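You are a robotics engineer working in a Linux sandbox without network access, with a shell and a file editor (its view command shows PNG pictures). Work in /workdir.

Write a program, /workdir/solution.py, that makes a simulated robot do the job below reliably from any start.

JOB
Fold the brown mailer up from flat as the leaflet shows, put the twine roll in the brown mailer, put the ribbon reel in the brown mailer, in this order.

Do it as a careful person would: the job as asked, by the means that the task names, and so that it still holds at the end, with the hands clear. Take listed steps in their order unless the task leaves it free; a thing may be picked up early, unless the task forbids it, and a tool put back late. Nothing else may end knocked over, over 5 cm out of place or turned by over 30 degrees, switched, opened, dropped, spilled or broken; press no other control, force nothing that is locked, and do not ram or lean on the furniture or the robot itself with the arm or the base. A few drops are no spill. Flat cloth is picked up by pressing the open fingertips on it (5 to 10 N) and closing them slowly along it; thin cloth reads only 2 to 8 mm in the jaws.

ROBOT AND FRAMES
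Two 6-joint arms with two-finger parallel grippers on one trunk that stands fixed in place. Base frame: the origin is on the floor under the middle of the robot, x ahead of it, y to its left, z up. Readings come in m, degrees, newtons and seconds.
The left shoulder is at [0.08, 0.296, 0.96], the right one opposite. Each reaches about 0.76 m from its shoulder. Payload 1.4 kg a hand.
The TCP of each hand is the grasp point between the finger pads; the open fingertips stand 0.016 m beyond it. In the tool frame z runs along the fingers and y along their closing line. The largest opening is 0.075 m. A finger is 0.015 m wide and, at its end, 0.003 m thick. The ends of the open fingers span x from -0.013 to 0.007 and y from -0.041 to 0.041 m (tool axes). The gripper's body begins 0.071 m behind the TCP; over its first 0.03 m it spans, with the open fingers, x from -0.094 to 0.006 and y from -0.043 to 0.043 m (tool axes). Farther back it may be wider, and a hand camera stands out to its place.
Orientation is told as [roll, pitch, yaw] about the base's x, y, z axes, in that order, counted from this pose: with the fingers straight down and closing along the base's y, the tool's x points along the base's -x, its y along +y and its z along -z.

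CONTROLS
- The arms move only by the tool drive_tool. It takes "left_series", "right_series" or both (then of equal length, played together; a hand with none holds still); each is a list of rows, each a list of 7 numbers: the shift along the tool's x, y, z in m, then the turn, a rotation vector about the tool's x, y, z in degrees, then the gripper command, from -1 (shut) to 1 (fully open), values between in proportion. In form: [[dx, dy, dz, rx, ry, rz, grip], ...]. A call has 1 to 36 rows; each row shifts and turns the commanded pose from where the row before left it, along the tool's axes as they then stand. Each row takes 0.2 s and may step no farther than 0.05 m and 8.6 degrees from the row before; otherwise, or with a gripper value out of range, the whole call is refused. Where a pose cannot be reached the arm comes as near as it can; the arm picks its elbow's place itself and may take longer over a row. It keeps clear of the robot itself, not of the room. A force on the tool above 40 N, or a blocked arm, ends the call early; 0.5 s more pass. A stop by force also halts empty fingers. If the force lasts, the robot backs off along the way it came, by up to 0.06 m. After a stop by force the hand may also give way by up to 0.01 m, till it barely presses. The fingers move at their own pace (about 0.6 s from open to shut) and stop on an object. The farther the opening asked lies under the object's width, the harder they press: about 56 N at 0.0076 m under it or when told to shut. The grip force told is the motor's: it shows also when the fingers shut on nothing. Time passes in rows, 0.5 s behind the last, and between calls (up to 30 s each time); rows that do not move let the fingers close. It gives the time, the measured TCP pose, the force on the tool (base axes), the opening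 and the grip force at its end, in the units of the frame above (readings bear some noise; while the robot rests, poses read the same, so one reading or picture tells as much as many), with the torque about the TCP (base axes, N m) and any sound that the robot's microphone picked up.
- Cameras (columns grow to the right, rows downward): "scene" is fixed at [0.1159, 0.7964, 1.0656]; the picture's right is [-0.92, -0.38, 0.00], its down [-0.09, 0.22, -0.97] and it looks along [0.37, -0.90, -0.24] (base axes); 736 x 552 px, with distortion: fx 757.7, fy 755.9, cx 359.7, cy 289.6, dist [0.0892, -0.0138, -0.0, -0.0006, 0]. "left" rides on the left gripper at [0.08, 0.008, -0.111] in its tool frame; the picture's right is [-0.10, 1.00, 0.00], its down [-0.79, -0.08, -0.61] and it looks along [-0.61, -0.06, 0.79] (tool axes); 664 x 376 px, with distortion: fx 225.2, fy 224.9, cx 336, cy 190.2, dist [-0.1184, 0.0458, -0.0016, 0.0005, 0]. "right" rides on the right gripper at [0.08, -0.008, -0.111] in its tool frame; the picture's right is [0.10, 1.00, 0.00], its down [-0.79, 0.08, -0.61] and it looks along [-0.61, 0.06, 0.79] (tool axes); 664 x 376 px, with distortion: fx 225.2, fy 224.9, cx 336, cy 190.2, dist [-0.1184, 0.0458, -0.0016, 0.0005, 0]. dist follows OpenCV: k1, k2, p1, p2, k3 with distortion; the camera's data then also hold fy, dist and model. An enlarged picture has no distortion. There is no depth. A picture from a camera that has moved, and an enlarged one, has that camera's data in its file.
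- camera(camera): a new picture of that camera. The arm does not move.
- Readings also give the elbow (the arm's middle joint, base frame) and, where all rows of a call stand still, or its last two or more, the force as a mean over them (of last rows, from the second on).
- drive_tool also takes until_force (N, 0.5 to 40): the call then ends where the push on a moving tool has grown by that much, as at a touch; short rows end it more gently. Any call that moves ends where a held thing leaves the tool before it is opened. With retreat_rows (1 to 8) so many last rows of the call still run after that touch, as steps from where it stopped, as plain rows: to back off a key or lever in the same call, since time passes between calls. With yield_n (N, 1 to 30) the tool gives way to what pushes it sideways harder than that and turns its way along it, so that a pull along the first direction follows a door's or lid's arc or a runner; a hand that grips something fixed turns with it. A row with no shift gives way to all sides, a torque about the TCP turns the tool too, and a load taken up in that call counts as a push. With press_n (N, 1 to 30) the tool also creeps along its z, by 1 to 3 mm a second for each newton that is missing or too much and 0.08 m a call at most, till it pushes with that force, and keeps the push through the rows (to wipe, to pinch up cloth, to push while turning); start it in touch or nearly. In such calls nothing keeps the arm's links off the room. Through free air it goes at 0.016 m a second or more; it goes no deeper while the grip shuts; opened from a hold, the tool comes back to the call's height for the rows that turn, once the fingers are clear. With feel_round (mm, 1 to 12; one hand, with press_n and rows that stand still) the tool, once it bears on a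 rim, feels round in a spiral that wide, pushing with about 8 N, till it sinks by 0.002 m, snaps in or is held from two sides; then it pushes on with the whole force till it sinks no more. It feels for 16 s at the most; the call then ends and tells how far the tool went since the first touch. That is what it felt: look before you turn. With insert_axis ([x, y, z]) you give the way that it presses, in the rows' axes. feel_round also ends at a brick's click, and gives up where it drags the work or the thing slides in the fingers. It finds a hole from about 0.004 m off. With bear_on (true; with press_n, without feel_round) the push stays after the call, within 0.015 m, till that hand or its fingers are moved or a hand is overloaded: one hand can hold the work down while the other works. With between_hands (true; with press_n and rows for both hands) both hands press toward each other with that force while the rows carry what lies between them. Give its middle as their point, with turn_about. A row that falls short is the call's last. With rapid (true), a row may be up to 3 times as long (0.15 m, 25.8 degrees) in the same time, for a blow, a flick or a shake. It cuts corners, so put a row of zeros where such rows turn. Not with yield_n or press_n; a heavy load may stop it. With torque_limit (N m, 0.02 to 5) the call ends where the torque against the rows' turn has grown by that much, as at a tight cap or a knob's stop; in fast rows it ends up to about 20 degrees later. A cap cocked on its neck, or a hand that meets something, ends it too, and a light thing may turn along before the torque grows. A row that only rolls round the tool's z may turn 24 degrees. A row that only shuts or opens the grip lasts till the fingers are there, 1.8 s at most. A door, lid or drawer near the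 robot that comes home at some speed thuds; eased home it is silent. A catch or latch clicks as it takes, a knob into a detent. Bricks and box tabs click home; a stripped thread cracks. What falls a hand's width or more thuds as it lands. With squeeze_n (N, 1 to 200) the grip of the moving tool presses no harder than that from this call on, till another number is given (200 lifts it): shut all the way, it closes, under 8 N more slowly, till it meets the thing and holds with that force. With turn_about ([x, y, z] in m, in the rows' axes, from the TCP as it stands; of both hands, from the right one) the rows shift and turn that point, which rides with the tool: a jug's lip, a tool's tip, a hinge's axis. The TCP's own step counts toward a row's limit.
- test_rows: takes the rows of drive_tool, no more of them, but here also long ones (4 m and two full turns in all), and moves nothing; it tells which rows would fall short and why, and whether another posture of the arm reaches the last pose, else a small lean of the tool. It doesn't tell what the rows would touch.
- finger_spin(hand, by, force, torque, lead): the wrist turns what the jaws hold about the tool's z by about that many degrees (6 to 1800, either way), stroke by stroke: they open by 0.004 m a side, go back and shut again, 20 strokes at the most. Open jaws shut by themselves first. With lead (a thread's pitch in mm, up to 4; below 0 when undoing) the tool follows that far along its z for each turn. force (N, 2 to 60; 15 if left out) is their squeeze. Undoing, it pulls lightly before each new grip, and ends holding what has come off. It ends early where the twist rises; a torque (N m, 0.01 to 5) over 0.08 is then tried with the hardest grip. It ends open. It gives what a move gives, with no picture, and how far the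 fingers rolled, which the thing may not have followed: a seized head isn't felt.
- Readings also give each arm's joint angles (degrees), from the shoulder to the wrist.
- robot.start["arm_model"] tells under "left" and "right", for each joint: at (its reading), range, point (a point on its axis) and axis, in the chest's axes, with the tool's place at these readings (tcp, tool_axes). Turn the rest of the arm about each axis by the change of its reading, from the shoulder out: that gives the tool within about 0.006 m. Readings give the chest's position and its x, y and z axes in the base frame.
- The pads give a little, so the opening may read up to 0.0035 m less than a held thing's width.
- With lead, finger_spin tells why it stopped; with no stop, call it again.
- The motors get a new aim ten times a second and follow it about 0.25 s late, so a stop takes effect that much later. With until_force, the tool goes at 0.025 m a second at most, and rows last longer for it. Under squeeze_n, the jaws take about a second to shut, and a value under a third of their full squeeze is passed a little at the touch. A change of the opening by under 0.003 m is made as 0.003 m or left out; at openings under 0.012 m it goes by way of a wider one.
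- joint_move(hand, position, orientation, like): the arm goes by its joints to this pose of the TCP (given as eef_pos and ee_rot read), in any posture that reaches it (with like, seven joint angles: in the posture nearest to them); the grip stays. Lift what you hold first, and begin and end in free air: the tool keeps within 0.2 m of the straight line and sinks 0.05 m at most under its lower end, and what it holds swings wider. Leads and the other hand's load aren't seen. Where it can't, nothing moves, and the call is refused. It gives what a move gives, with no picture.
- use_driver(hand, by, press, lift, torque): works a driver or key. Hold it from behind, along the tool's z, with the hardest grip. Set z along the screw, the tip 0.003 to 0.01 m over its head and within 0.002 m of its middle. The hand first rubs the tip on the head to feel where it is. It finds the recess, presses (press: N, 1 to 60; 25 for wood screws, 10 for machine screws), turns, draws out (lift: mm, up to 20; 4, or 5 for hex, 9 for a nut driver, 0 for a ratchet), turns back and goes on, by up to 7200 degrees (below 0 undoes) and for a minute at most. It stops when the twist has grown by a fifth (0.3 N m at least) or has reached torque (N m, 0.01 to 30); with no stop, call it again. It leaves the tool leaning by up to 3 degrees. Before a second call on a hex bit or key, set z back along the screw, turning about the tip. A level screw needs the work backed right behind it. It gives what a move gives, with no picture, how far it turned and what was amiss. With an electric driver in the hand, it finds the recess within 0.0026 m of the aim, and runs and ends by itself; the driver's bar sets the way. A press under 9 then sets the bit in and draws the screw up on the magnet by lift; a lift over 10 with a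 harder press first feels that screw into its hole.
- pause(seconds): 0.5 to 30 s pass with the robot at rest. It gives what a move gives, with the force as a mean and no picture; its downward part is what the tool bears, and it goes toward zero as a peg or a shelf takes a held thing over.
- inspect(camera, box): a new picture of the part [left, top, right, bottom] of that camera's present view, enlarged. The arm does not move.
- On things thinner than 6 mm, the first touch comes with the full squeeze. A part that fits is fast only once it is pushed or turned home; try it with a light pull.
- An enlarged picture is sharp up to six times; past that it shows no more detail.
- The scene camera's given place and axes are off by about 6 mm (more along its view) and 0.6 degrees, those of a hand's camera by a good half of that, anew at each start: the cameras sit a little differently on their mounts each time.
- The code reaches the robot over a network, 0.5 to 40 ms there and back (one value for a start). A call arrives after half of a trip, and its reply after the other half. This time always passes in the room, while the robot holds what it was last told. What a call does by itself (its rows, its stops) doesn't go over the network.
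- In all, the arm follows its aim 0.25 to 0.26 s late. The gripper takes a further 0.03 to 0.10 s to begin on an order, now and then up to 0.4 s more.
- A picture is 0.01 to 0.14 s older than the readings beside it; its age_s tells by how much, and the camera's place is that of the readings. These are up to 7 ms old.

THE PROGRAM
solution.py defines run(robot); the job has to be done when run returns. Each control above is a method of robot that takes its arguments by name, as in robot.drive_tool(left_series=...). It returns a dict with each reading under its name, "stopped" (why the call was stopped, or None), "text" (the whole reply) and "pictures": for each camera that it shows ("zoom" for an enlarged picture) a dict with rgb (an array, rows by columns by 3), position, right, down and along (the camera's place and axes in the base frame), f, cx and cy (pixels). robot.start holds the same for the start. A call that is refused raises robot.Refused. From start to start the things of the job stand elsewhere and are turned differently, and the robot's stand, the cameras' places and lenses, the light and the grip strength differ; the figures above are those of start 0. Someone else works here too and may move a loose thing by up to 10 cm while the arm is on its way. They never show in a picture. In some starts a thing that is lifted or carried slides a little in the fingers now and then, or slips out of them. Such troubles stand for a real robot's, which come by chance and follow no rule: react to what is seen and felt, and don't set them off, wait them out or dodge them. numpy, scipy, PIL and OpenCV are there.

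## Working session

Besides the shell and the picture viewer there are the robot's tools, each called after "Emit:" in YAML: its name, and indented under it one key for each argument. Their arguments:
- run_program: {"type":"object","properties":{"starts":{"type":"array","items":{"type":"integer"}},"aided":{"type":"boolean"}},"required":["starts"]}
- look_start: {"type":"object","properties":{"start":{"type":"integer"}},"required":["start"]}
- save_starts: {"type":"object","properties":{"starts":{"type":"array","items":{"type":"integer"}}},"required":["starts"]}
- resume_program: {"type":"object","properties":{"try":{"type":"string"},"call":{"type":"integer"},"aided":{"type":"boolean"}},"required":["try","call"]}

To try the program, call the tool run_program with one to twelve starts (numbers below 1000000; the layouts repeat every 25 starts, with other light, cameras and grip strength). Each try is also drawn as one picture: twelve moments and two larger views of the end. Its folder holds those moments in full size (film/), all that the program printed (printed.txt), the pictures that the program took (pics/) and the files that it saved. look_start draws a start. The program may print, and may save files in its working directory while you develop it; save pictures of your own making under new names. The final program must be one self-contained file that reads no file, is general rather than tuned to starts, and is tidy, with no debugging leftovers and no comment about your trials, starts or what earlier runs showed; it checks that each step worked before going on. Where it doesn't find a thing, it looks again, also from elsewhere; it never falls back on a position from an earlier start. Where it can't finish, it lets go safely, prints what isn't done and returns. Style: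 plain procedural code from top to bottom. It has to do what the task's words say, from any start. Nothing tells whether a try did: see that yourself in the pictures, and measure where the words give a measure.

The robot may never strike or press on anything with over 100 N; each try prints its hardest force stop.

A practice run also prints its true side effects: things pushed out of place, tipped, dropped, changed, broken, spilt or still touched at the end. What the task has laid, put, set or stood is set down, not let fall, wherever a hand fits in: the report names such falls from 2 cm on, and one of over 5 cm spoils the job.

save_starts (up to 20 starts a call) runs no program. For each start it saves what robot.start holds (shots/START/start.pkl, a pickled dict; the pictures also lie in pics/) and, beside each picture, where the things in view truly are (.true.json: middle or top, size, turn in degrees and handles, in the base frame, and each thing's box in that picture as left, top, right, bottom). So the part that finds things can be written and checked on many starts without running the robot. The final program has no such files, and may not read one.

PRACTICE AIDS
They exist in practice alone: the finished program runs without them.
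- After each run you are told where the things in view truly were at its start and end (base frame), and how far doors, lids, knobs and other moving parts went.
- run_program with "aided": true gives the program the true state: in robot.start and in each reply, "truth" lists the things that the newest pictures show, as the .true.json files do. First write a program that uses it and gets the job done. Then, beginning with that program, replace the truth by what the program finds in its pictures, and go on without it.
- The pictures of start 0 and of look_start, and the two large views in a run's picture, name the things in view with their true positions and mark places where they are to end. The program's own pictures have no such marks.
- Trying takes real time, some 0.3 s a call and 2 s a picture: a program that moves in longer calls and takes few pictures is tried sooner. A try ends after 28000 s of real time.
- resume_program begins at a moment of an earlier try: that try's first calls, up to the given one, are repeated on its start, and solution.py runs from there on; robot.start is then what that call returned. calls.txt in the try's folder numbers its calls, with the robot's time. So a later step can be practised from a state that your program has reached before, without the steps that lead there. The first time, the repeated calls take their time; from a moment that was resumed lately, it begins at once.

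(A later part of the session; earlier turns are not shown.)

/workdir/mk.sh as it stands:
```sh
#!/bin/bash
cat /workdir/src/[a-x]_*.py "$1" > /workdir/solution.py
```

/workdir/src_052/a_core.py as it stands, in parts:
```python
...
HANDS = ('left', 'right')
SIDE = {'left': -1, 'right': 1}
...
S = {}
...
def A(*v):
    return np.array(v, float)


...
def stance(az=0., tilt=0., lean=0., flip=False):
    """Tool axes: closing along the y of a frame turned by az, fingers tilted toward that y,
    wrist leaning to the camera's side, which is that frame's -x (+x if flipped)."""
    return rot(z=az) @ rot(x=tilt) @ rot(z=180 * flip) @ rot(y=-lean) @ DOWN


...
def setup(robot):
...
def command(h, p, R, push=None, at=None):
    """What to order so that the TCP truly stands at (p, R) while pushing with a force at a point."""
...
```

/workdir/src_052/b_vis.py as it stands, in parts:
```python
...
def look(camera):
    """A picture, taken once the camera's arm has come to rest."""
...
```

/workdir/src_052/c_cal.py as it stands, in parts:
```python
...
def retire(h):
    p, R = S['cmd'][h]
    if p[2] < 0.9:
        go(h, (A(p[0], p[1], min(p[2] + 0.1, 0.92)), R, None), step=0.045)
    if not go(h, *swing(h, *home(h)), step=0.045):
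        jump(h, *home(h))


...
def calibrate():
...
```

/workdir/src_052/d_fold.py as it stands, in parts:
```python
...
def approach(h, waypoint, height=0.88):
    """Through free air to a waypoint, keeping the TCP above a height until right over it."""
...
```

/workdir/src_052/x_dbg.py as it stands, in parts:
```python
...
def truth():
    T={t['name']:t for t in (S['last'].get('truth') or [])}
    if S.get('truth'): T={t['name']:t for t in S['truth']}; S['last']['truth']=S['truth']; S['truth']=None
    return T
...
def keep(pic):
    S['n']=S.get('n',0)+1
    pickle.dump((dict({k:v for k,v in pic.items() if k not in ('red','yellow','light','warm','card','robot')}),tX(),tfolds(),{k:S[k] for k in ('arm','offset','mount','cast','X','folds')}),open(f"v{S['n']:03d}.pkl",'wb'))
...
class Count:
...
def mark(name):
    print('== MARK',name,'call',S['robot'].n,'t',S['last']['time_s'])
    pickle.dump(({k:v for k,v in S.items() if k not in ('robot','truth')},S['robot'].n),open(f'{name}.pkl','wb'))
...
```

```bash
cd /workdir && cat > tmp/e9.py <<'EOF'

def run(robot):
    setup(Count(robot)); S['folds']={}
    T0=truth(); items={n:A(*T0[n]['centre']) for n in ('twine roll','ribbon reel') if n in T0}
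    ok=calibrate(); print('cal',ok); mark('cal')
    if not ok: return
    keep(look('scene'))
    for h in HANDS:
        for lean,x,z in ((20,.31,.98),(30,.36,1.0)):
            approach(h,(A(x,-.30*SIDE[h],z),stance(0,0,lean),0)); keep(look(h)); items.update({n:A(*t['centre']) for n,t in truth().items() if n in ('twine roll','ribbon reel')})
    keep(look('scene'))
    print(items)
    for h,n in (('left','twine roll'),('right','ribbon reel')):
        R=stance(0,0,25); p=items[n]-R[:,2]*.09
        approach(h,(*command(h,p,R),75)); keep(look(h)); print(n,truth().get(n,{}).get('centre'),S['gauge'][1])
        retire(h)
    pickle.dump((items,S['gauge']),open('items.pkl','wb'))
EOF
./mk.sh tmp/e9.py
```

```text
(no output)
```

Emit:
run_program:
  starts: [0,2,4,6,11,12,16,17,18,21,23,24]
  aided: true

```text
start 0: the program ran to its end; ended at 140 s after 115 calls; force stops 0; side effects: none; picture: runs/053_start0/film.png
truly, at the start (base frame, m): brown mailer middle [0.504, 0.139, 0.741], turned 169.0 degrees; twine roll middle [0.394, 0.313, 0.759], turned -74.0 degrees; brown mailer inside top [0.503, 0.135, 0.743], turned 169.0 degrees; ribbon reel middle [0.471, -0.162, 0.75], turned -115.0 degrees; brown mailer right inner wall middle [0.333, 0.172, 0.741], turned to -0.0 degrees (shut 90.0, open 0.0); brown mailer right wall top middle [0.362, 0.166, 0.741], turned to -0.0 degrees (shut 90.0, open 0.0); brown mailer right front ear middle [0.413, 0.235, 0.741], turned to -0.0 degrees (shut 90.0, open 0.0); brown mailer right outer wall middle [0.391, 0.161, 0.741], turned to -0.0 degrees (shut 90.0, open 0.0); brown mailer right back ear middle [0.385, 0.084, 0.741], turned to 0.0 degrees (shut 90.0, open 0.0); brown mailer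 front wall middle [0.519, 0.216, 0.741], turned to 0.0 degrees (shut 90.0, open 0.0); brown mailer right lid wing middle [0.381, 0.005, 0.741], turned to 0.0 degrees (shut 90.0, open 0.0); brown mailer back wall middle [0.49, 0.063, 0.741], turned to -0.0 degrees (shut 90.0, open 0.0); brown mailer lid middle [0.475, -0.012, 0.741], turned to -0.0 degrees (shut 90.0, open 0.0); brown mailer left front ear middle [0.624, 0.195, 0.741], turned to -0.0 degrees (shut 90.0, open 0.0); brown mailer left outer wall middle [0.617, 0.118, 0.741], turned to -0.0 degrees (shut 90.0, open 0.0); brown mailer left back ear middle [0.595, 0.044, 0.741], turned to 0.0 degrees (shut 90.0, open 0.0)
truly, at the end (base frame, m): brown mailer middle [0.504, 0.139, 0.741], turned 169.0 degrees; twine roll middle [0.394, 0.313, 0.759], turned -74.0 degrees; brown mailer inside top [0.503, 0.135, 0.743], turned 169.0 degrees; ribbon reel middle [0.471, -0.162, 0.75], turned -115.0 degrees; brown mailer right front ear middle [0.413, 0.235, 0.741], turned to -0.0 degrees (shut 90.0, open 0.0); brown mailer right inner wall middle [0.333, 0.172, 0.741], turned to -0.0 degrees (shut 90.0, open 0.0); brown mailer right wall top middle [0.362, 0.166, 0.741], turned to -0.0 degrees (shut 90.0, open 0.0); brown mailer right outer wall middle [0.391, 0.161, 0.741], turned to -0.0 degrees (shut 90.0, open 0.0); brown mailer front wall middle [0.519, 0.216, 0.741], turned to 0.0 degrees (shut 90.0, open 0.0); brown mailer right back ear middle [0.385, 0.084, 0.741], turned to 0.0 degrees (shut 90.0, open 0.0); brown mailer tuck flap middle [0.462, -0.084, 0.741], turned to -0.0 degrees (shut 90.0, open 0.0); brown mailer back wall middle [0.49, 0.063, 0.741], turned to -0.0 degrees (shut 90.0, open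 0.0); brown mailer left front ear middle [0.624, 0.195, 0.741], turned to -0.0 degrees (shut 90.0, open 0.0); wooden tray middle [0.515, 0.595, 0.754], turned -90.0 degrees; brown mailer right lid wing middle [0.381, 0.005, 0.741], turned to 0.0 degrees (shut 90.0, open 0.0); brown mailer lid middle [0.475, -0.012, 0.741], turned to -0.0 degrees (shut 90.0, open 0.0)
truly, parts that move: brown mailer right inner wall turns from 90 (shut) to 0 (open) degrees: -0 at the start, -0 to -0 on the way, -0 at the end; brown mailer right wall top turns from 90 (shut) to 0 (open) degrees: -0 at the start, -0 to -0 on the way, -0 at the end; brown mailer right front ear turns from 90 (shut) to 0 (open) degrees: -0 at the start, -0 to -0 on the way, -0 at the end; brown mailer right outer wall turns from 90 (shut) to 0 (open) degrees: -0 at the start, -0 to -0 on the way, -0 at the end; brown mailer right back ear turns from 90 (shut) to 0 (open) degrees: 0 at the start, 0 to 0 on the way, 0 at the end; brown mailer front wall turns from 90 (shut) to 0 (open) degrees: 0 at the start, 0 to 0 on the way, 0 at the end; brown mailer right lid wing turns from 90 (shut) to 0 (open) degrees: 0 at the start, 0 to 0 on the way, 0 at the end; brown mailer back wall turns from 90 (shut) to 0 (open) degrees: -0 at the start, -0 to -0 on the way, -0 at the end
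misfit [0.51 1.64 0.9  0.73 1.4  0.67 1.53 0.83 0.84 0.59 0.51 0.47 0.85 0.92 0.59 0.8  0.49 0.92 0.74 0.48 0.59 0.81 1.05 0.49] 24
cal True
== MARK cal call 82 t 100.3
{'twine roll': array([0.39, 0.31, 0.76]), 'ribbon reel': array([ 0.47, -0.16,  0.75])}
twine roll [0.394, 0.313, 0.759] [-0.01 -0.    0.  ]
ribbon reel [0.471, -0.162, 0.75] [-0.01 -0.    0.  ]

start 2: the program ran to its end; ended at 125 s after 109 calls; force stops 0; side effects: none; picture: runs/053_start2/film.png
truly, at the start (base frame, m): brown mailer middle [0.472, -0.096, 0.741], turned -18.0 degrees; twine roll middle [0.355, 0.209, 0.759], turned -156.0 degrees; brown mailer inside top [0.473, -0.092, 0.743], turned -18.0 degrees; ribbon reel middle [0.337, -0.369, 0.75], turned -27.0 degrees; brown mailer left back ear middle [0.394, 0.01, 0.741], turned to 0.0 degrees (shut 90.0, open 0.0); brown mailer left lid wing middle [0.429, 0.081, 0.741], turned to 0.0 degrees (shut 90.0, open 0.0); brown mailer left inner wall middle [0.307, -0.042, 0.741], turned to -0.0 degrees (shut 90.0, open 0.0); brown mailer left wall top middle [0.334, -0.051, 0.741], turned to -0.0 degrees (shut 90.0, open 0.0); brown mailer left outer wall middle [0.363, -0.06, 0.741], turned to -0.0 degrees (shut 90.0, open 0.0); brown mailer left front ear middle [0.346, -0.136, 0.741], turned to -0.0 degrees (shut 90.0, open 0.0); brown mailer back wall middle [0.496, -0.022, 0.741], turned to -0.0 degrees (shut 90.0, open 0.0); brown mailer lid middle [0.52, 0.051, 0.741], turned to -0.0 degrees (shut 90.0, open 0.0); brown mailer tuck flap middle [0.543, 0.12, 0.741], turned to -0.0 degrees (shut 90.0, open 0.0); brown mailer front wall middle [0.448, -0.17, 0.741], turned to 0.0 degrees (shut 90.0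, open 0.0); brown mailer right lid wing middle [0.612, 0.022, 0.741], turned to 0.0 degrees (shut 90.0, open 0.0); brown mailer right back ear middle [0.598, -0.056, 0.741], turned to 0.0 degrees (shut 90.0, open 0.0)
truly, at the end (base frame, m): brown mailer middle [0.472, -0.096, 0.741], turned -18.0 degrees; twine roll middle [0.355, 0.209, 0.759], turned -156.0 degrees; brown mailer inside top [0.473, -0.092, 0.743], turned -18.0 degrees; ribbon reel middle [0.337, -0.369, 0.75], turned -27.0 degrees; wooden tray middle [0.415, 0.445, 0.754], turned -90.0 degrees; brown mailer left front ear middle [0.346, -0.136, 0.741], turned to -0.0 degrees (shut 90.0, open 0.0); brown mailer front wall middle [0.448, -0.17, 0.741], turned to 0.0 degrees (shut 90.0, open 0.0); brown mailer right front ear middle [0.55, -0.202, 0.741], turned to -0.0 degrees (shut 90.0, open 0.0); brown mailer left lid wing middle [0.429, 0.081, 0.741], turned to 0.0 degrees (shut 90.0, open 0.0); brown mailer left outer wall middle [0.363, -0.06, 0.741], turned to -0.0 degrees (shut 90.0, open 0.0); brown mailer left wall top middle [0.334, -0.051, 0.741], turned to -0.0 degrees (shut 90.0, open 0.0); brown mailer left inner wall middle [0.307, -0.042, 0.741], turned to -0.0 degrees (shut 90.0, open 0.0); brown mailer tuck flap middle [0.543, 0.12, 0.741], turned to -0.0 degrees (shut 90.0, open 0.0); brown mailer right outer wall middle [0.581, -0.132, 0.741], turned to -0.0 degrees (shut 90.0, open 0.0); brown mailer left back ear middle [0.394, 0.01, 0.741], turned to 0.0 degrees (shut 90.0, open 0.0); brown mailer lid middle [0.52, 0.051, 0.741], turned to -0.0 degrees (shut 90.0, open 0.0)
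truly, parts that move: brown mailer left back ear turns from 90 (shut) to 0 (open) degrees: 0 at the start, 0 to 0 on the way, 0 at the end; brown mailer left lid wing turns from 90 (shut) to 0 (open) degrees: 0 at the start, 0 to 0 on the way, 0 at the end; brown mailer left inner wall turns from 90 (shut) to 0 (open) degrees: -0 at the start, -0 to -0 on the way, -0 at the end; brown mailer left wall top turns from 90 (shut) to 0 (open) degrees: -0 at the start, -0 to -0 on the way, -0 at the end; brown mailer left outer wall turns from 90 (shut) to 0 (open) degrees: -0 at the start, -0 to -0 on the way, -0 at the end; brown mailer left front ear turns from 90 (shut) to 0 (open) degrees: -0 at the start, -0 to -0 on the way, -0 at the end; brown mailer back wall turns from 90 (shut) to 0 (open) degrees: -0 at the start, -0 to -0 on the way, -0 at the end; brown mailer lid turns from 90 (shut) to 0 (open) degrees: -0 at the start, -0 to -0 on the way, -0 at the end
CUT None ['left hand out of reach, approached as far as the arm can: row 7 (row 7: the arm would meet the other arm; short by 0.003 m and 4.0 degrees)']
misfit [0.43 0.73 0.71 0.66 0.65 1.2  0.75 0.63 0.61 0.78 0.66 0.77 0.58 0.68 0.8  1.04 0.76 0.73 0.48 0.48 0.45 0.87 0.37] 23
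cal True
== MARK cal call 77 t 90.9
{'twine roll': array([0.35, 0.21, 0.76]), 'ribbon reel': array([ 0.34, -0.37,  0.75])}
twine roll [0.355, 0.209, 0.759] [0. 0. 0.]
ribbon reel [0.337, -0.369, 0.75] [0. 0. 0.]

start 4: the program ran to its end; ended at 144 s after 119 calls; force stops 0; side effects: none; picture: runs/053_start4/film.png
truly, at the start (base frame, m): brown mailer middle [0.484, 0.028, 0.741], turned -81.0 degrees; twine roll middle [0.654, 0.236, 0.759], turned -110.0 degrees; brown mailer inside top [0.488, 0.028, 0.743], turned -81.0 degrees; ribbon reel middle [0.539, -0.25, 0.75], turned 77.0 degrees; brown mailer left front ear middle [0.392, 0.122, 0.741], turned to -0.0 degrees (shut 90.0, open 0.0); brown mailer left inner wall middle [0.458, 0.199, 0.741], turned to -0.0 degrees (shut 90.0, open 0.0); brown mailer left wall top middle [0.462, 0.171, 0.741], turned to -0.0 degrees (shut 90.0, open 0.0); brown mailer left outer wall middle [0.467, 0.141, 0.741], turned to -0.0 degrees (shut 90.0, open 0.0); brown mailer front wall middle [0.407, 0.016, 0.741], turned to 0.0 degrees (shut 90.0, open 0.0); brown mailer left back ear middle [0.544, 0.145, 0.741], turned to 0.0 degrees (shut 90.0, open 0.0); brown mailer back wall middle [0.562, 0.04, 0.741], turned to -0.0 degrees (shut 90.0, open 0.0); brown mailer left lid wing middle [0.623, 0.146, 0.741], turned to 0.0 degrees (shut 90.0, open 0.0); brown mailer right front ear middle [0.425, -0.09, 0.741], turned to -0.0 degrees (shut 90.0, open 0.0); brown mailer right outer wall middle [0.502, -0.086, 0.741], turned to -0.0 degrees (shut 90.0, open 0.0); brown mailer lid middle [0.637, 0.051, 0.741], turned to -0.0 degrees (shut 90.0, open 0.0); brown mailer right back ear middle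 [0.576, -0.067, 0.741], turned to 0.0 degrees (shut 90.0, open 0.0)
truly, at the end (base frame, m): brown mailer middle [0.484, 0.028, 0.741], turned -81.0 degrees; twine roll middle [0.654, 0.236, 0.759], turned -110.0 degrees; brown mailer inside top [0.488, 0.028, 0.743], turned -81.0 degrees; ribbon reel middle [0.539, -0.25, 0.75], turned 77.0 degrees; brown mailer left inner wall middle [0.458, 0.199, 0.741], turned to -0.0 degrees (shut 90.0, open 0.0); brown mailer left wall top middle [0.462, 0.171, 0.741], turned to -0.0 degrees (shut 90.0, open 0.0); brown mailer left front ear middle [0.392, 0.122, 0.741], turned to -0.0 degrees (shut 90.0, open 0.0); brown mailer left outer wall middle [0.467, 0.141, 0.741], turned to -0.0 degrees (shut 90.0, open 0.0); brown mailer right front ear middle [0.425, -0.09, 0.741], turned to -0.0 degrees (shut 90.0, open 0.0); brown mailer right inner wall middle [0.511, -0.144, 0.741], turned to -0.0 degrees (shut 90.0, open 0.0); brown mailer right wall top middle [0.506, -0.116, 0.741], turned to -0.0 degrees (shut 90.0, open 0.0); brown mailer left back ear middle [0.544, 0.145, 0.741], turned to 0.0 degrees (shut 90.0, open 0.0); brown mailer right outer wall middle [0.502, -0.086, 0.741], turned to -0.0 degrees (shut 90.0, open 0.0); wooden tray middle [0.565, 0.545, 0.754], turned -90.0 degrees; brown mailer front wall middle [0.407, 0.016, 0.741], turned to 0.0 degrees (shut 90.0, open 0.0); brown mailer left lid wing middle [0.623, 0.146, 0.741], turned to 0.0 degrees (shut 90.0, open 0.0)
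truly, parts that move: brown mailer left front ear turns from 90 (shut) to 0 (open) degrees: -0 at the start, -0 to -0 on the way, -0 at the end; brown mailer left inner wall turns from 90 (shut) to 0 (open) degrees: -0 at the start, -0 to -0 on the way, -0 at the end; brown mailer left wall top turns from 90 (shut) to 0 (open) degrees: -0 at the start, -0 to -0 on the way, -0 at the end; brown mailer left outer wall turns from 90 (shut) to 0 (open) degrees: -0 at the start, -0 to -0 on the way, -0 at the end; brown mailer front wall turns from 90 (shut) to 0 (open) degrees: 0 at the start, 0 to 0 on the way, 0 at the end; brown mailer left back ear turns from 90 (shut) to 0 (open) degrees: 0 at the start, 0 to 0 on the way, 0 at the end; brown mailer back wall turns from 90 (shut) to 0 (open) degrees: -0 at the start, -0 to -0 on the way, -0 at the end; brown mailer left lid wing turns from 90 (shut) to 0 (open) degrees: 0 at the start, 0 to 0 on the way, 0 at the end
misfit [0.36 1.24 1.7  0.96 1.49 0.72 1.61 1.34 0.87 0.93 0.53 1.36 0.82 0.87 0.61 0.82 0.81 0.74 0.72 0.66 0.48 0.67 0.5  0.35] 24
cal True
== MARK cal call 85 t 100.6
{'twine roll': array([0.65, 0.24, 0.76]), 'ribbon reel': array([ 0.54, -0.25,  0.75])}
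twine roll [0.654, 0.236, 0.759] [ 0. -0.  0.]
ribbon reel [0.539, -0.25, 0.75] [ 0. -0.  0.]

start 6: the program ran to its end; ended at 99 s after 82 calls; force stops 0; side effects: none; picture: runs/053_start6/film.png
truly, at the start (base frame, m): brown mailer middle [0.438, -0.144, 0.741], turned -55.0 degrees; twine roll middle [0.459, 0.229, 0.759], turned 170.0 degrees; brown mailer inside top [0.442, -0.142, 0.743], turned -55.0 degrees; ribbon reel middle [0.491, -0.386, 0.75], turned 157.0 degrees; wooden tray middle [0.515, 0.445, 0.754], turned -90.0 degrees; brown mailer right front ear middle [0.438, -0.276, 0.741], turned to -0.0 degrees (shut 90.0, open 0.0); brown mailer front wall middle [0.375, -0.189, 0.741], turned to 0.0 degrees (shut 90.0, open 0.0); brown mailer right wall top middle [0.522, -0.262, 0.741], turned to -0.0 degrees (shut 90.0, open 0.0); brown mailer right inner wall middle [0.539, -0.286, 0.741], turned to -0.0 degrees (shut 90.0, open 0.0); brown mailer right outer wall middle [0.505, -0.238, 0.741], turned to -0.0 degrees (shut 90.0, open 0.0)
truly, at the end (base frame, m): brown mailer middle [0.438, -0.144, 0.741], turned -55.0 degrees; twine roll middle [0.459, 0.229, 0.759], turned 170.0 degrees; brown mailer inside top [0.442, -0.142, 0.743], turned -55.0 degrees; ribbon reel middle [0.491, -0.386, 0.75], turned 157.0 degrees; brown mailer right front ear middle [0.438, -0.276, 0.741], turned to -0.0 degrees (shut 90.0, open 0.0); brown mailer front wall middle [0.375, -0.189, 0.741], turned to 0.0 degrees (shut 90.0, open 0.0); brown mailer right outer wall middle [0.505, -0.238, 0.741], turned to -0.0 degrees (shut 90.0, open 0.0); brown mailer right wall top middle [0.522, -0.262, 0.741], turned to -0.0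 degrees (shut 90.0, open 0.0); brown mailer right inner wall middle [0.539, -0.286, 0.741], turned to -0.0 degrees (shut 90.0, open 0.0); wooden tray middle [0.515, 0.445, 0.754], turned -90.0 degrees; brown mailer left front ear middle [0.314, -0.101, 0.741], turned to -0.0 degrees (shut 90.0, open 0.0); brown mailer right back ear middle [0.563, -0.187, 0.741], turned to 0.0 degrees (shut 90.0, open 0.0); brown mailer left outer wall middle [0.372, -0.05, 0.741], turned to -0.0 degrees (shut 90.0, open 0.0); brown mailer back wall middle [0.502, -0.099, 0.741], turned to -0.0 degrees (shut 90.0, open 0.0); brown mailer left wall top middle [0.355, -0.026, 0.741], turned to -0.0 degrees (shut 90.0, open 0.0); brown mailer left inner wall middle [0.338, -0.002, 0.741], turned to -0.0 degrees (shut 90.0, open 0.0)
truly, parts that move: brown mailer right front ear turns from 90 (shut) to 0 (open) degrees: -0 at the start, -0 to -0 on the way, -0 at the end; brown mailer front wall turns from 90 (shut) to 0 (open) degrees: 0 at the start, 0 to 0 on the way, 0 at the end; brown mailer right wall top turns from 90 (shut) to 0 (open) degrees: -0 at the start, -0 to -0 on the way, -0 at the end; brown mailer right inner wall turns from 90 (shut) to 0 (open) degrees: -0 at the start, -0 to -0 on the way, -0 at the end; brown mailer right outer wall turns from 90 (shut) to 0 (open) degrees: -0 at the start, -0 to -0 on the way, -0 at the end; brown mailer left wall top turns from 90 (shut) to 0 (open) degrees: -0 at the start, -0 to -0 on the way, -0 at the end; brown mailer left inner wall turns from 90 (shut) to 0 (open) degrees: -0 at the start, -0 to -0 on the way, -0 at the end; brown mailer left back ear turns from 90 (shut) to 0 (open) degrees: 0 at the start, 0 to 0 on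 the way, 0 at the end
cal False
== MARK cal call 82 t 99.3

start 11: the program ran to its end; ended at 124 s after 112 calls; force stops 0; side effects: none; picture: runs/053_start11/film.png
truly, at the start (base frame, m): brown mailer middle [0.358, -0.084, 0.741], turned -109.0 degrees; twine roll middle [0.346, 0.263, 0.759], turned -31.0 degrees; brown mailer inside top [0.362, -0.085, 0.743], turned -109.0 degrees; ribbon reel middle [0.344, -0.329, 0.75], turned -43.0 degrees; brown mailer left front ear middle [0.32, 0.042, 0.741], turned to -0.0 degrees (shut 90.0, open 0.0); brown mailer left wall top middle [0.404, 0.053, 0.741], turned to -0.0 degrees (shut 90.0, open 0.0); brown mailer left outer wall middle [0.395, 0.025, 0.741], turned to -0.0 degrees (shut 90.0, open 0.0); brown mailer left inner wall middle [0.414, 0.081, 0.741], turned to -0.0 degrees (shut 90.0, open 0.0); brown mailer front wall middle [0.284, -0.059, 0.741], turned to 0.0 degrees (shut 90.0, open 0.0); brown mailer right wall top middle [0.311, -0.221, 0.741], turned to -0.0 degrees (shut 90.0, open 0.0); brown mailer right outer wall middle [0.321, -0.193, 0.741], turned to -0.0 degrees (shut 90.0, open 0.0); brown mailer right inner wall middle [0.302, -0.248, 0.741], turned to -0.0 degrees (shut 90.0, open 0.0); brown mailer left back ear middle [0.465, -0.007, 0.741], turned to 0.0 degrees (shut 90.0, open 0.0); brown mailer right back ear middle [0.396, -0.21, 0.741], turned to 0.0 degrees (shut 90.0, open 0.0); brown mailer right front ear middle [0.251, -0.161, 0.741], turned to -0.0 degrees (shut 90.0, open 0.0); brown mailer right lid wing middle [0.474, -0.225, 0.741], turned to 0.0 degrees (shut 90.0, open 0.0)
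truly, at the end (base frame, m): brown mailer middle [0.358, -0.084, 0.741], turned -109.0 degrees; twine roll middle [0.346, 0.263, 0.759], turned -31.0 degrees; brown mailer inside top [0.362, -0.085, 0.743], turned -109.0 degrees; ribbon reel middle [0.344, -0.329, 0.75], turned -43.0 degrees; brown mailer right inner wall middle [0.302, -0.248, 0.741], turned to -0.0 degrees (shut 90.0, open 0.0); brown mailer right wall top middle [0.311, -0.221, 0.741], turned to -0.0 degrees (shut 90.0, open 0.0); brown mailer right outer wall middle [0.321, -0.193, 0.741], turned to -0.0 degrees (shut 90.0, open 0.0); brown mailer right back ear middle [0.396, -0.21, 0.741], turned to 0.0 degrees (shut 90.0, open 0.0); wooden tray middle [0.415, 0.495, 0.754], turned -90.0 degrees; brown mailer right lid wing middle [0.474, -0.225, 0.741], turned to 0.0 degrees (shut 90.0, open 0.0); brown mailer right front ear middle [0.251, -0.161, 0.741], turned to -0.0 degrees (shut 90.0, open 0.0); brown mailer back wall middle [0.432, -0.109, 0.741], turned to -0.0 degrees (shut 90.0, open 0.0); brown mailer left inner wall middle [0.414, 0.081, 0.741], turned to -0.0 degrees (shut 90.0, open 0.0); brown mailer lid middle [0.504, -0.133, 0.741], turned to -0.0 degrees (shut 90.0, open 0.0); brown mailer front wall middle [0.284, -0.059, 0.741], turned to 0.0 degrees (shut 90.0, open 0.0); brown mailer left wall top middle [0.404, 0.053, 0.741], turned to -0.0 degrees (shut 90.0, open 0.0)
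truly, parts that move: brown mailer left front ear turns from 90 (shut) to 0 (open) degrees: -0 at the start, -0 to -0 on the way, -0 at the end; brown mailer left wall top turns from 90 (shut) to 0 (open) degrees: -0 at the start, -0 to -0 on the way, -0 at the end; brown mailer left outer wall turns from 90 (shut) to 0 (open) degrees: -0 at the start, -0 to -0 on the way, -0 at the end; brown mailer left inner wall turns from 90 (shut) to 0 (open) degrees: -0 at the start, -0 to -0 on the way, -0 at the end; brown mailer front wall turns from 90 (shut) to 0 (open) degrees: 0 at the start, 0 to 0 on the way, 0 at the end; brown mailer right wall top turns from 90 (shut) to 0 (open) degrees: -0 at the start, -0 to -0 on the way, -0 at the end; brown mailer right outer wall turns from 90 (shut) to 0 (open) degrees: -0 at the start, -0 to -0 on the way, -0 at the end; brown mailer right inner wall turns from 90 (shut) to 0 (open) degrees: -0 at the start, -0 to -0 on the way, -0 at the end
CUT None ['left hand out of reach, approached as far as the arm can: row 8 (row 8: the arm would meet the other arm; short by 0.006 m and 5.0 degrees)']
CUT None ['left hand out of reach, approached as far as the arm can: row 2 (row 2: the arm would meet the other arm; short by 0.004 m and 5.0 degrees)']
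misfit [0.23 1.14 0.41 0.83 0.65 0.87 0.55 0.68 0.55 0.77 1.07 0.92 0.75 0.73 1.02 0.64 0.87 0.63 0.7  0.31 0.44 0.74 0.23] 23
cal True
== MARK cal call 79 t 91.3
{'twine roll': array([0.35, 0.26, 0.76]), 'ribbon reel': array([ 0.34, -0.33,  0.75])}
twine roll [0.346, 0.263, 0.759] [-0. -0.  0.]
ribbon reel [0.344, -0.329, 0.75] [-0. -0.  0.]

start 12: the program ran to its end; ended at 137 s after 116 calls; force stops 0; side effects: none; picture: runs/053_start12/film.png
truly, at the start (base frame, m): brown mailer middle [0.514, 0.12, 0.741], turned 52.0 degrees; twine roll middle [0.568, 0.309, 0.759], turned -20.0 degrees; brown mailer inside top [0.511, 0.123, 0.743], turned 52.0 degrees; ribbon reel middle [0.563, -0.144, 0.75], turned 29.0 degrees; wooden tray middle [0.515, 0.595, 0.754], turned -90.0 degrees; brown mailer tuck flap middle [0.334, 0.259, 0.741], turned to -0.0 degrees (shut 90.0, open 0.0); brown mailer right lid wing middle [0.45, 0.291, 0.741], turned to 0.0 degrees (shut 90.0, open 0.0); brown mailer lid middle [0.392, 0.214, 0.741], turned to -0.0 degrees (shut 90.0, open 0.0); brown mailer right back ear middle [0.519, 0.252, 0.741], turned to 0.0 degrees (shut 90.0, open 0.0)
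truly, at the end (base frame, m): brown mailer middle [0.514, 0.12, 0.741], turned 52.0 degrees; twine roll middle [0.568, 0.309, 0.759], turned -20.0 degrees; brown mailer inside top [0.511, 0.123, 0.743], turned 52.0 degrees; ribbon reel middle [0.563, -0.144, 0.75], turned 29.0 degrees; brown mailer tuck flap middle [0.334, 0.259, 0.741], turned to -0.0 degrees (shut 90.0, open 0.0); brown mailer right lid wing middle [0.45, 0.291, 0.741], turned to 0.0 degrees (shut 90.0, open 0.0); brown mailer lid middle [0.392, 0.214, 0.741], turned to -0.0 degrees (shut 90.0, open 0.0); brown mailer left lid wing middle [0.332, 0.139, 0.741], turned to 0.0 degrees (shut 90.0, open 0.0); brown mailer back wall middle [0.452, 0.168, 0.741], turned to -0.0 degrees (shut 90.0, open 0.0); brown mailer right back ear middle [0.519, 0.252, 0.741], turned to 0.0 degrees (shut 90.0, open 0.0); brown mailer left back ear middle [0.388, 0.082, 0.741], turned to 0.0 degrees (shut 90.0, open 0.0); brown mailer right outer wall middle [0.584, 0.211, 0.741], turned to -0.0 degrees (shut 90.0, open 0.0); brown mailer right wall top middle [0.602, 0.235, 0.741], turned to -0.0 degrees (shut 90.0, open 0.0); brown mailer right inner wall middle [0.62, 0.258, 0.741], turned to -0.0 degrees (shut 90.0, open 0.0); brown mailer left outer wall middle [0.444, 0.029, 0.741], turned to -0.0 degrees (shut 90.0, open 0.0); wooden tray middle [0.515, 0.595, 0.754], turned -90.0 degrees
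truly, parts that move: brown mailer tuck flap turns from 90 (shut) to 0 (open) degrees: -0 at the start, -0 to -0 on the way, -0 at the end; brown mailer right lid wing turns from 90 (shut) to 0 (open) degrees: 0 at the start, 0 to 0 on the way, 0 at the end; brown mailer lid turns from 90 (shut) to 0 (open) degrees: -0 at the start, -0 to -0 on the way, -0 at the end; brown mailer right back ear turns from 90 (shut) to 0 (open) degrees: 0 at the start, 0 to 0 on the way, 0 at the end; brown mailer left outer wall turns from 90 (shut) to 0 (open) degrees: -0 at the start, -0 to -0 on the way, -0 at the end; brown mailer left back ear turns from 90 (shut) to 0 (open) degrees: 0 at the start, 0 to 0 on the way, 0 at the end; brown mailer back wall turns from 90 (shut) to 0 (open) degrees: -0 at the start, -0 to -0 on the way, -0 at the end; brown mailer left wall top turns from 90 (shut) to 0 (open) degrees: -0 at the start, -0 to -0 on the way, -0 at the end
misfit [0.68 1.41 0.86 0.86 0.83 0.73 1.19 0.76 0.71 0.57 0.58 0.43 0.77 1.97 0.61 1.05 0.88 0.93 1.06 0.81 0.58 0.83 1.12 0.61] 24
cal True
== MARK cal call 83 t 100.5
{'twine roll': array([0.57, 0.31, 0.76]), 'ribbon reel': array([ 0.56, -0.14,  0.75])}
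twine roll [0.568, 0.309, 0.759] [ 0.   -0.01  0.  ]
ribbon reel [0.563, -0.144, 0.75] [ 0.   -0.01  0.  ]

start 16: the program ran to its end; ended at 139 s after 115 calls; force stops 0; side effects: none; picture: runs/053_start16/film.png
truly, at the start (base frame, m): brown mailer middle [0.416, 0.137, 0.741], turned 29.0 degrees; twine roll middle [0.385, 0.407, 0.759], turned 68.0 degrees; brown mailer inside top [0.414, 0.14, 0.743], turned 29.0 degrees; ribbon reel middle [0.467, -0.243, 0.75], turned -133.0 degrees; wooden tray middle [0.465, 0.595, 0.754], turned -90.0 degrees; brown mailer tuck flap middle [0.305, 0.335, 0.741], turned to -0.0 degrees (shut 90.0, open 0.0); brown mailer right lid wing middle [0.424, 0.319, 0.741], turned to 0.0 degrees (shut 90.0, open 0.0); brown mailer lid middle [0.34, 0.271, 0.741], turned to -0.0 degrees (shut 90.0, open 0.0); brown mailer left lid wing middle [0.256, 0.225, 0.741], turned to 0.0 degrees (shut 90.0, open 0.0); brown mailer right back ear middle [0.472, 0.256, 0.741], turned to 0.0 degrees (shut 90.0, open 0.0); brown mailer back wall middle [0.377, 0.205, 0.741], turned to -0.0 degrees (shut 90.0, open 0.0)
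truly, at the end (base frame, m): brown mailer middle [0.416, 0.137, 0.741], turned 29.0 degrees; twine roll middle [0.385, 0.407, 0.759], turned 68.0 degrees; brown mailer inside top [0.414, 0.14, 0.743], turned 29.0 degrees; ribbon reel middle [0.467, -0.243, 0.75], turned -133.0 degrees; brown mailer tuck flap middle [0.305, 0.335, 0.741], turned to -0.0 degrees (shut 90.0, open 0.0); brown mailer lid middle [0.34, 0.271, 0.741], turned to -0.0 degrees (shut 90.0, open 0.0); brown mailer right lid wing middle [0.424, 0.319, 0.741], turned to 0.0 degrees (shut 90.0, open 0.0); brown mailer left lid wing middle [0.256, 0.225, 0.741], turned to 0.0 degrees (shut 90.0, open 0.0); brown mailer back wall middle [0.377, 0.205, 0.741], turned to -0.0 degrees (shut 90.0, open 0.0); brown mailer right back ear middle [0.472, 0.256, 0.741], turned to 0.0 degrees (shut 90.0, open 0.0); brown mailer left back ear middle [0.285, 0.151, 0.741], turned to 0.0 degrees (shut 90.0, open 0.0); brown mailer right outer wall middle [0.516, 0.193, 0.741], turned to -0.0 degrees (shut 90.0, open 0.0); brown mailer right wall top middle [0.542, 0.207, 0.741], turned to -0.0 degrees (shut 90.0, open 0.0); brown mailer left outer wall middle [0.315, 0.08, 0.741], turned to -0.0 degrees (shut 90.0, open 0.0); brown mailer right inner wall middle [0.567, 0.222, 0.741], turned to -0.0 degrees (shut 90.0, open 0.0); brown mailer left wall top middle [0.289, 0.066, 0.741], turned to -0.0 degrees (shut 90.0, open 0.0)
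truly, parts that move: brown mailer tuck flap turns from 90 (shut) to 0 (open) degrees: -0 at the start, -0 to -0 on the way, -0 at the end; brown mailer right lid wing turns from 90 (shut) to 0 (open) degrees: 0 at the start, 0 to 0 on the way, 0 at the end; brown mailer lid turns from 90 (shut) to 0 (open) degrees: -0 at the start, -0 to -0 on the way, -0 at the end; brown mailer left lid wing turns from 90 (shut) to 0 (open) degrees: 0 at the start, 0 to 0 on the way, 0 at the end; brown mailer right back ear turns from 90 (shut) to 0 (open) degrees: 0 at the start, 0 to 0 on the way, 0 at the end; brown mailer back wall turns from 90 (shut) to 0 (open) degrees: -0 at the start, -0 to -0 on the way, -0 at the end; brown mailer front wall turns from 90 (shut) to 0 (open) degrees: 0 at the start, 0 to 0 on the way, 0 at the end; brown mailer left front ear turns from 90 (shut) to 0 (open) degrees: -0 at the start, -0 to -0 on the way, -0 at the end
misfit [0.29 0.71 0.57 0.72 0.92 0.9  0.63 1.02 0.64 0.6  0.65 0.53 1.04 1.2  0.5  1.35 1.02 1.17 1.15 0.97 0.94 0.57 0.96 1.38 0.34] 25
cal True
== MARK cal call 83 t 100.7
{'twine roll': array([0.39, 0.41, 0.76]), 'ribbon reel': array([ 0.47, -0.24,  0.75])}
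twine roll [0.385, 0.407, 0.759] [-0.02 -0.    0.  ]
ribbon reel [0.467, -0.243, 0.75] [-0.02 -0.    0.  ]

start 17: the program ran to its end; ended at 136 s after 118 calls; force stops 0; side effects: none; picture: runs/053_start17/film.png
truly, at the start (base frame, m): brown mailer middle [0.495, 0.081, 0.741], turned -3.0 degrees; twine roll middle [0.437, 0.431, 0.759], turned -49.0 degrees; brown mailer inside top [0.495, 0.085, 0.743], turned -3.0 degrees; ribbon reel middle [0.555, -0.203, 0.75], turned 149.0 degrees; brown mailer left inner wall middle [0.322, 0.091, 0.741], turned to -0.0 degrees (shut 90.0, open 0.0); brown mailer left wall top middle [0.351, 0.089, 0.741], turned to -0.0 degrees (shut 90.0, open 0.0); brown mailer left back ear middle [0.393, 0.164, 0.741], turned to 0.0 degrees (shut 90.0, open 0.0); brown mailer left outer wall middle [0.38, 0.088, 0.741], turned to -0.0 degrees (shut 90.0, open 0.0); brown mailer left lid wing middle [0.408, 0.241, 0.741], turned to 0.0 degrees (shut 90.0, open 0.0); brown mailer left front ear middle [0.384, 0.011, 0.741], turned to -0.0 degrees (shut 90.0, open 0.0); brown mailer back wall middle [0.5, 0.159, 0.741], turned to -0.0 degrees (shut 90.0, open 0.0); brown mailer lid middle [0.504, 0.235, 0.741], turned to -0.0 degrees (shut 90.0, open 0.0); brown mailer front wall middle [0.491, 0.003, 0.741], turned to 0.0 degrees (shut 90.0, open 0.0); brown mailer tuck flap middle [0.508, 0.308, 0.741], turned to -0.0 degrees (shut 90.0, open 0.0); brown mailer right lid wing middle [0.6, 0.23, 0.741], turned to 0.0 degrees (shut 90.0, open 0.0); brown mailer right back ear middle [0.607, 0.151, 0.741], turned to 0.0 degrees (shut 90.0, open 0.0)
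truly, at the end (base frame, m): brown mailer middle [0.495, 0.081, 0.741], turned -3.0 degrees; twine roll middle [0.437, 0.431, 0.759], turned -49.0 degrees; brown mailer inside top [0.495, 0.085, 0.743], turned -3.0 degrees; ribbon reel middle [0.555, -0.203, 0.75], turned 149.0 degrees; brown mailer left lid wing middle [0.408, 0.241, 0.741], turned to 0.0 degrees (shut 90.0, open 0.0); brown mailer left back ear middle [0.393, 0.164, 0.741], turned to 0.0 degrees (shut 90.0, open 0.0); brown mailer tuck flap middle [0.508, 0.308, 0.741], turned to -0.0 degrees (shut 90.0, open 0.0); brown mailer lid middle [0.504, 0.235, 0.741], turned to -0.0 degrees (shut 90.0, open 0.0); brown mailer left inner wall middle [0.322, 0.091, 0.741], turned to -0.0 degrees (shut 90.0, open 0.0); brown mailer back wall middle [0.5, 0.159, 0.741], turned to -0.0 degrees (shut 90.0, open 0.0); brown mailer left wall top middle [0.351, 0.089, 0.741], turned to -0.0 degrees (shut 90.0, open 0.0); brown mailer left outer wall middle [0.38, 0.088, 0.741], turned to -0.0 degrees (shut 90.0, open 0.0); brown mailer right lid wing middle [0.6, 0.23, 0.741], turned to 0.0 degrees (shut 90.0, open 0.0); brown mailer left front ear middle [0.384, 0.011, 0.741], turned to -0.0 degrees (shut 90.0, open 0.0); brown mailer right back ear middle [0.607, 0.151, 0.741], turned to 0.0 degrees (shut 90.0, open 0.0); wooden tray middle [0.465, 0.645, 0.754], turned -90.0 degrees
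truly, parts that move: brown mailer left inner wall turns from 90 (shut) to 0 (open) degrees: -0 at the start, -0 to -0 on the way, -0 at the end; brown mailer left wall top turns from 90 (shut) to 0 (open) degrees: -0 at the start, -0 to -0 on the way, -0 at the end; brown mailer left back ear turns from 90 (shut) to 0 (open) degrees: 0 at the start, 0 to 0 on the way, 0 at the end; brown mailer left outer wall turns from 90 (shut) to 0 (open) degrees: -0 at the start, -0 to -0 on the way, -0 at the end; brown mailer left lid wing turns from 90 (shut) to 0 (open) degrees: 0 at the start, 0 to 0 on the way, 0 at the end; brown mailer left front ear turns from 90 (shut) to 0 (open) degrees: -0 at the start, -0 to -0 on the way, -0 at the end; brown mailer back wall turns from 90 (shut) to 0 (open) degrees: -0 at the start, -0 to -0 on the way, -0 at the end; brown mailer lid turns from 90 (shut) to 0 (open) degrees: -0 at the start, -0 to -0 on the way, -0 at the end
misfit [0.51 0.66 0.84 0.59 0.79 0.77 0.77 0.81 0.52 0.58 0.56 0.61 0.71 1.86 0.4  0.73 0.73 0.55 0.58 0.42 0.42 0.4  0.89 0.49] 24
cal True
== MARK cal call 85 t 100.5
{'twine roll': array([0.44, 0.43, 0.76]), 'ribbon reel': array([ 0.56, -0.2 ,  0.75])}
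twine roll [0.437, 0.431, 0.759] [-0.    0.01  0.  ]
ribbon reel [0.555, -0.203, 0.75] [-0.    0.01  0.  ]

start 18: the program ran to its end; ended at 137 s after 116 calls; force stops 0; side effects: none; picture: runs/053_start18/film.png
truly, at the start (base frame, m): brown mailer middle [0.485, 0.187, 0.741], turned 157.0 degrees; twine roll middle [0.509, 0.413, 0.759], turned 128.0 degrees; brown mailer inside top [0.483, 0.183, 0.743], turned 157.0 degrees; ribbon reel middle [0.504, -0.104, 0.75], turned -80.0 degrees; brown mailer right front ear middle [0.415, 0.299, 0.741], turned to -0.0 degrees (shut 90.0, open 0.0); brown mailer right inner wall middle [0.324, 0.254, 0.741], turned to -0.0 degrees (shut 90.0, open 0.0); brown mailer right wall top middle [0.351, 0.243, 0.741], turned to -0.0 degrees (shut 90.0, open 0.0); brown mailer right outer wall middle [0.379, 0.231, 0.741], turned to -0.0 degrees (shut 90.0, open 0.0); brown mailer front wall middle [0.515, 0.259, 0.741], turned to 0.0 degrees (shut 90.0, open 0.0); brown mailer right back ear middle [0.356, 0.158, 0.741], turned to 0.0 degrees (shut 90.0, open 0.0); brown mailer back wall middle [0.454, 0.115, 0.741], turned to -0.0 degrees (shut 90.0, open 0.0); wooden tray middle [0.465, 0.645, 0.754], turned -90.0 degrees; brown mailer right lid wing middle [0.336, 0.081, 0.741], turned to 0.0 degrees (shut 90.0, open 0.0); brown mailer left front ear middle [0.613, 0.216, 0.741], turned to -0.0 degrees (shut 90.0, open 0.0); brown mailer left outer wall middle [0.591, 0.142, 0.741], turned to -0.0 degrees (shut 90.0, open 0.0); brown mailer lid middle [0.425, 0.044, 0.741], turned to -0.0 degrees (shut 90.0, open 0.0)
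truly, at the end (base frame, m): brown mailer middle [0.485, 0.187, 0.741], turned 157.0 degrees; twine roll middle [0.509, 0.413, 0.759], turned 128.0 degrees; brown mailer inside top [0.483, 0.183, 0.743], turned 157.0 degrees; ribbon reel middle [0.504, -0.104, 0.75], turned -80.0 degrees; brown mailer right inner wall middle [0.324, 0.254, 0.741], turned to -0.0 degrees (shut 90.0, open 0.0); brown mailer right front ear middle [0.415, 0.299, 0.741], turned to -0.0 degrees (shut 90.0, open 0.0); brown mailer right wall top middle [0.351, 0.243, 0.741], turned to -0.0 degrees (shut 90.0, open 0.0); brown mailer right outer wall middle [0.379, 0.231, 0.741], turned to -0.0 degrees (shut 90.0, open 0.0); brown mailer right back ear middle [0.356, 0.158, 0.741], turned to 0.0 degrees (shut 90.0, open 0.0); brown mailer front wall middle [0.515, 0.259, 0.741], turned to 0.0 degrees (shut 90.0, open 0.0); brown mailer back wall middle [0.454, 0.115, 0.741], turned to -0.0 degrees (shut 90.0, open 0.0); brown mailer right lid wing middle [0.336, 0.081, 0.741], turned to 0.0 degrees (shut 90.0, open 0.0); brown mailer lid middle [0.425, 0.044, 0.741], turned to -0.0 degrees (shut 90.0, open 0.0); brown mailer left front ear middle [0.613, 0.216, 0.741], turned to -0.0 degrees (shut 90.0, open 0.0); brown mailer tuck flap middle [0.397, -0.023, 0.741], turned to -0.0 degrees (shut 90.0, open 0.0); brown mailer left outer wall middle [0.591, 0.142, 0.741], turned to -0.0 degrees (shut 90.0, open 0.0)
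truly, parts that move: brown mailer right front ear turns from 90 (shut) to 0 (open) degrees: -0 at the start, -0 to -0 on the way, -0 at the end; brown mailer right inner wall turns from 90 (shut) to 0 (open) degrees: -0 at the start, -0 to -0 on the way, -0 at the end; brown mailer right wall top turns from 90 (shut) to 0 (open) degrees: -0 at the start, -0 to -0 on the way, -0 at the end; brown mailer right outer wall turns from 90 (shut) to 0 (open) degrees: -0 at the start, -0 to -0 on the way, -0 at the end; brown mailer front wall turns from 90 (shut) to 0 (open) degrees: 0 at the start, 0 to 0 on the way, 0 at the end; brown mailer right back ear turns from 90 (shut) to 0 (open) degrees: 0 at the start, 0 to 0 on the way, 0 at the end; brown mailer back wall turns from 90 (shut) to 0 (open) degrees: -0 at the start, -0 to -0 on the way, -0 at the end; brown mailer right lid wing turns from 90 (shut) to 0 (open) degrees: 0 at the start, 0 to 0 on the way, 0 at the end
misfit [0.1  0.37 0.73 0.54 0.65 0.56 0.77 0.88 0.52 0.58 0.53 0.3  0.79 1.81 0.48 0.88 0.79 0.79 0.97 0.68 0.62 0.86 1.02 0.11] 24
cal True
== MARK cal call 83 t 99.2
{'twine roll': array([0.51, 0.41, 0.76]), 'ribbon reel': array([ 0.5 , -0.1 ,  0.75])}
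twine roll [0.509, 0.413, 0.759] [ 0. -0.  0.]
ribbon reel [0.504, -0.104, 0.75] [ 0. -0.  0.]

start 21: the program ran to its end; ended at 125 s after 107 calls; force stops 0; side effects: none; picture: runs/053_start21/film.png
truly, at the start (base frame, m): brown mailer middle [0.521, -0.139, 0.741], turned 114.0 degrees; twine roll middle [0.442, 0.263, 0.759], turned -50.0 degrees; brown mailer inside top [0.517, -0.141, 0.743], turned 114.0 degrees; ribbon reel middle [0.344, -0.349, 0.75], turned 116.0 degrees; brown mailer right inner wall middle [0.451, 0.02, 0.741], turned to -0.0 degrees (shut 90.0, open 0.0); brown mailer right wall top middle [0.463, -0.007, 0.741], turned to -0.0 degrees (shut 90.0, open 0.0); brown mailer right back ear middle [0.408, -0.072, 0.741], turned to 0.0 degrees (shut 90.0, open 0.0); brown mailer tuck flap middle [0.313, -0.231, 0.741], turned to -0.0 degrees (shut 90.0, open 0.0); brown mailer right outer wall middle [0.475, -0.034, 0.741], turned to -0.0 degrees (shut 90.0, open 0.0); brown mailer right lid wing middle [0.34, -0.114, 0.741], turned to 0.0 degrees (shut 90.0, open 0.0); brown mailer lid middle [0.379, -0.202, 0.741], turned to -0.0 degrees (shut 90.0, open 0.0); brown mailer left lid wing middle [0.417, -0.29, 0.741], turned to 0.0 degrees (shut 90.0, open 0.0); brown mailer back wall middle [0.449, -0.171, 0.741], turned to -0.0 degrees (shut 90.0, open 0.0); brown mailer right front ear middle [0.548, -0.01, 0.741], turned to -0.0 degrees (shut 90.0, open 0.0); brown mailer left back ear middle [0.494, -0.268, 0.741], turned to 0.0 degrees (shut 90.0, open 0.0); brown mailer left outer wall middle [0.567, -0.245, 0.741], turned to -0.0 degrees (shut 90.0, open 0.0)
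truly, at the end (base frame, m): brown mailer middle [0.521, -0.139, 0.741], turned 114.0 degrees; twine roll middle [0.442, 0.263, 0.759], turned -50.0 degrees; brown mailer inside top [0.517, -0.141, 0.743], turned 114.0 degrees; ribbon reel middle [0.344, -0.349, 0.75], turned 116.0 degrees; brown mailer left lid wing middle [0.417, -0.29, 0.741], turned to 0.0 degrees (shut 90.0, open 0.0); brown mailer tuck flap middle [0.313, -0.231, 0.741], turned to -0.0 degrees (shut 90.0, open 0.0); brown mailer lid middle [0.379, -0.202, 0.741], turned to -0.0 degrees (shut 90.0, open 0.0); brown mailer left back ear middle [0.494, -0.268, 0.741], turned to 0.0 degrees (shut 90.0, open 0.0); brown mailer back wall middle [0.449, -0.171, 0.741], turned to -0.0 degrees (shut 90.0, open 0.0); wooden tray middle [0.465, 0.495, 0.754], turned -90.0 degrees; brown mailer right lid wing middle [0.34, -0.114, 0.741], turned to 0.0 degrees (shut 90.0, open 0.0); brown mailer left outer wall middle [0.567, -0.245, 0.741], turned to -0.0 degrees (shut 90.0, open 0.0); brown mailer left wall top middle [0.579, -0.272, 0.741], turned to -0.0 degrees (shut 90.0, open 0.0); brown mailer left inner wall middle [0.591, -0.299, 0.741], turned to -0.0 degrees (shut 90.0, open 0.0); brown mailer right back ear middle [0.408, -0.072, 0.741], turned to 0.0 degrees (shut 90.0, open 0.0); brown mailer left front ear middle [0.634, -0.207, 0.741], turned to -0.0 degrees (shut 90.0, open 0.0)
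truly, parts that move: brown mailer right inner wall turns from 90 (shut) to 0 (open) degrees: -0 at the start, -0 to -0 on the way, -0 at the end; brown mailer right wall top turns from 90 (shut) to 0 (open) degrees: -0 at the start, -0 to -0 on the way, -0 at the end; brown mailer right back ear turns from 90 (shut) to 0 (open) degrees: 0 at the start, 0 to 0 on the way, 0 at the end; brown mailer tuck flap turns from 90 (shut) to 0 (open) degrees: -0 at the start, -0 to -0 on the way, -0 at the end; brown mailer right outer wall turns from 90 (shut) to 0 (open) degrees: -0 at the start, -0 to -0 on the way, -0 at the end; brown mailer right lid wing turns from 90 (shut) to 0 (open) degrees: 0 at the start, 0 to 0 on the way, 0 at the end; brown mailer lid turns from 90 (shut) to 0 (open) degrees: -0 at the start, -0 to -0 on the way, -0 at the end; brown mailer left lid wing turns from 90 (shut) to 0 (open) degrees: 0 at the start, 0 to 0 on the way, 0 at the end
CUT None ['left hand out of reach, approached as far as the arm can: row 9 (row 9: the arm would meet the other arm; short by 0.003 m and 3.0 degrees)']
misfit [0.26 1.27 0.69 0.81 0.78 1.08 0.8  0.66 0.67 1.27 0.63 0.63 0.78 0.84 0.79 0.86 0.69 0.68 0.51 0.5  0.63 0.91 0.24] 23
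cal True
== MARK cal call 75 t 87.8
{'twine roll': array([0.44, 0.26, 0.76]), 'ribbon reel': array([ 0.34, -0.35,  0.75])}
twine roll [0.442, 0.263, 0.759] [0.01 0.   0.  ]
ribbon reel [0.344, -0.349, 0.75] [0.01 0.   0.  ]

start 23: the program ran to its end; ended at 131 s after 115 calls; force stops 0; side effects: none; picture: runs/053_start23/film.png
truly, at the start (base frame, m): brown mailer middle [0.423, -0.119, 0.741], turned 13.0 degrees; twine roll middle [0.405, 0.261, 0.759], turned 16.0 degrees; brown mailer inside top [0.422, -0.115, 0.743], turned 13.0 degrees; ribbon reel middle [0.296, -0.317, 0.75], turned -56.0 degrees; brown mailer left front ear middle [0.335, -0.217, 0.741], turned to -0.0 degrees (shut 90.0, open 0.0); brown mailer left lid wing middle [0.295, 0.012, 0.741], turned to 0.0 degrees (shut 90.0, open 0.0); brown mailer front wall middle [0.44, -0.194, 0.741], turned to 0.0 degrees (shut 90.0, open 0.0); brown mailer left outer wall middle [0.31, -0.144, 0.741], turned to -0.0 degrees (shut 90.0, open 0.0); brown mailer left wall top middle [0.281, -0.15, 0.741], turned to -0.0 degrees (shut 90.0, open 0.0); brown mailer left back ear middle [0.301, -0.067, 0.741], turned to 0.0 degrees (shut 90.0, open 0.0); brown mailer left inner wall middle [0.253, -0.156, 0.741], turned to -0.0 degrees (shut 90.0, open 0.0); brown mailer lid middle [0.389, 0.032, 0.741], turned to -0.0 degrees (shut 90.0, open 0.0); brown mailer tuck flap middle [0.373, 0.103, 0.741], turned to -0.0 degrees (shut 90.0, open 0.0); brown mailer back wall middle [0.406, -0.042, 0.741], turned to -0.0 degrees (shut 90.0, open 0.0); brown mailer right front ear middle [0.544, -0.17, 0.741], turned to -0.0 degrees (shut 90.0, open 0.0); brown mailer right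 lid wing middle [0.483, 0.054, 0.741], turned to 0.0 degrees (shut 90.0, open 0.0)
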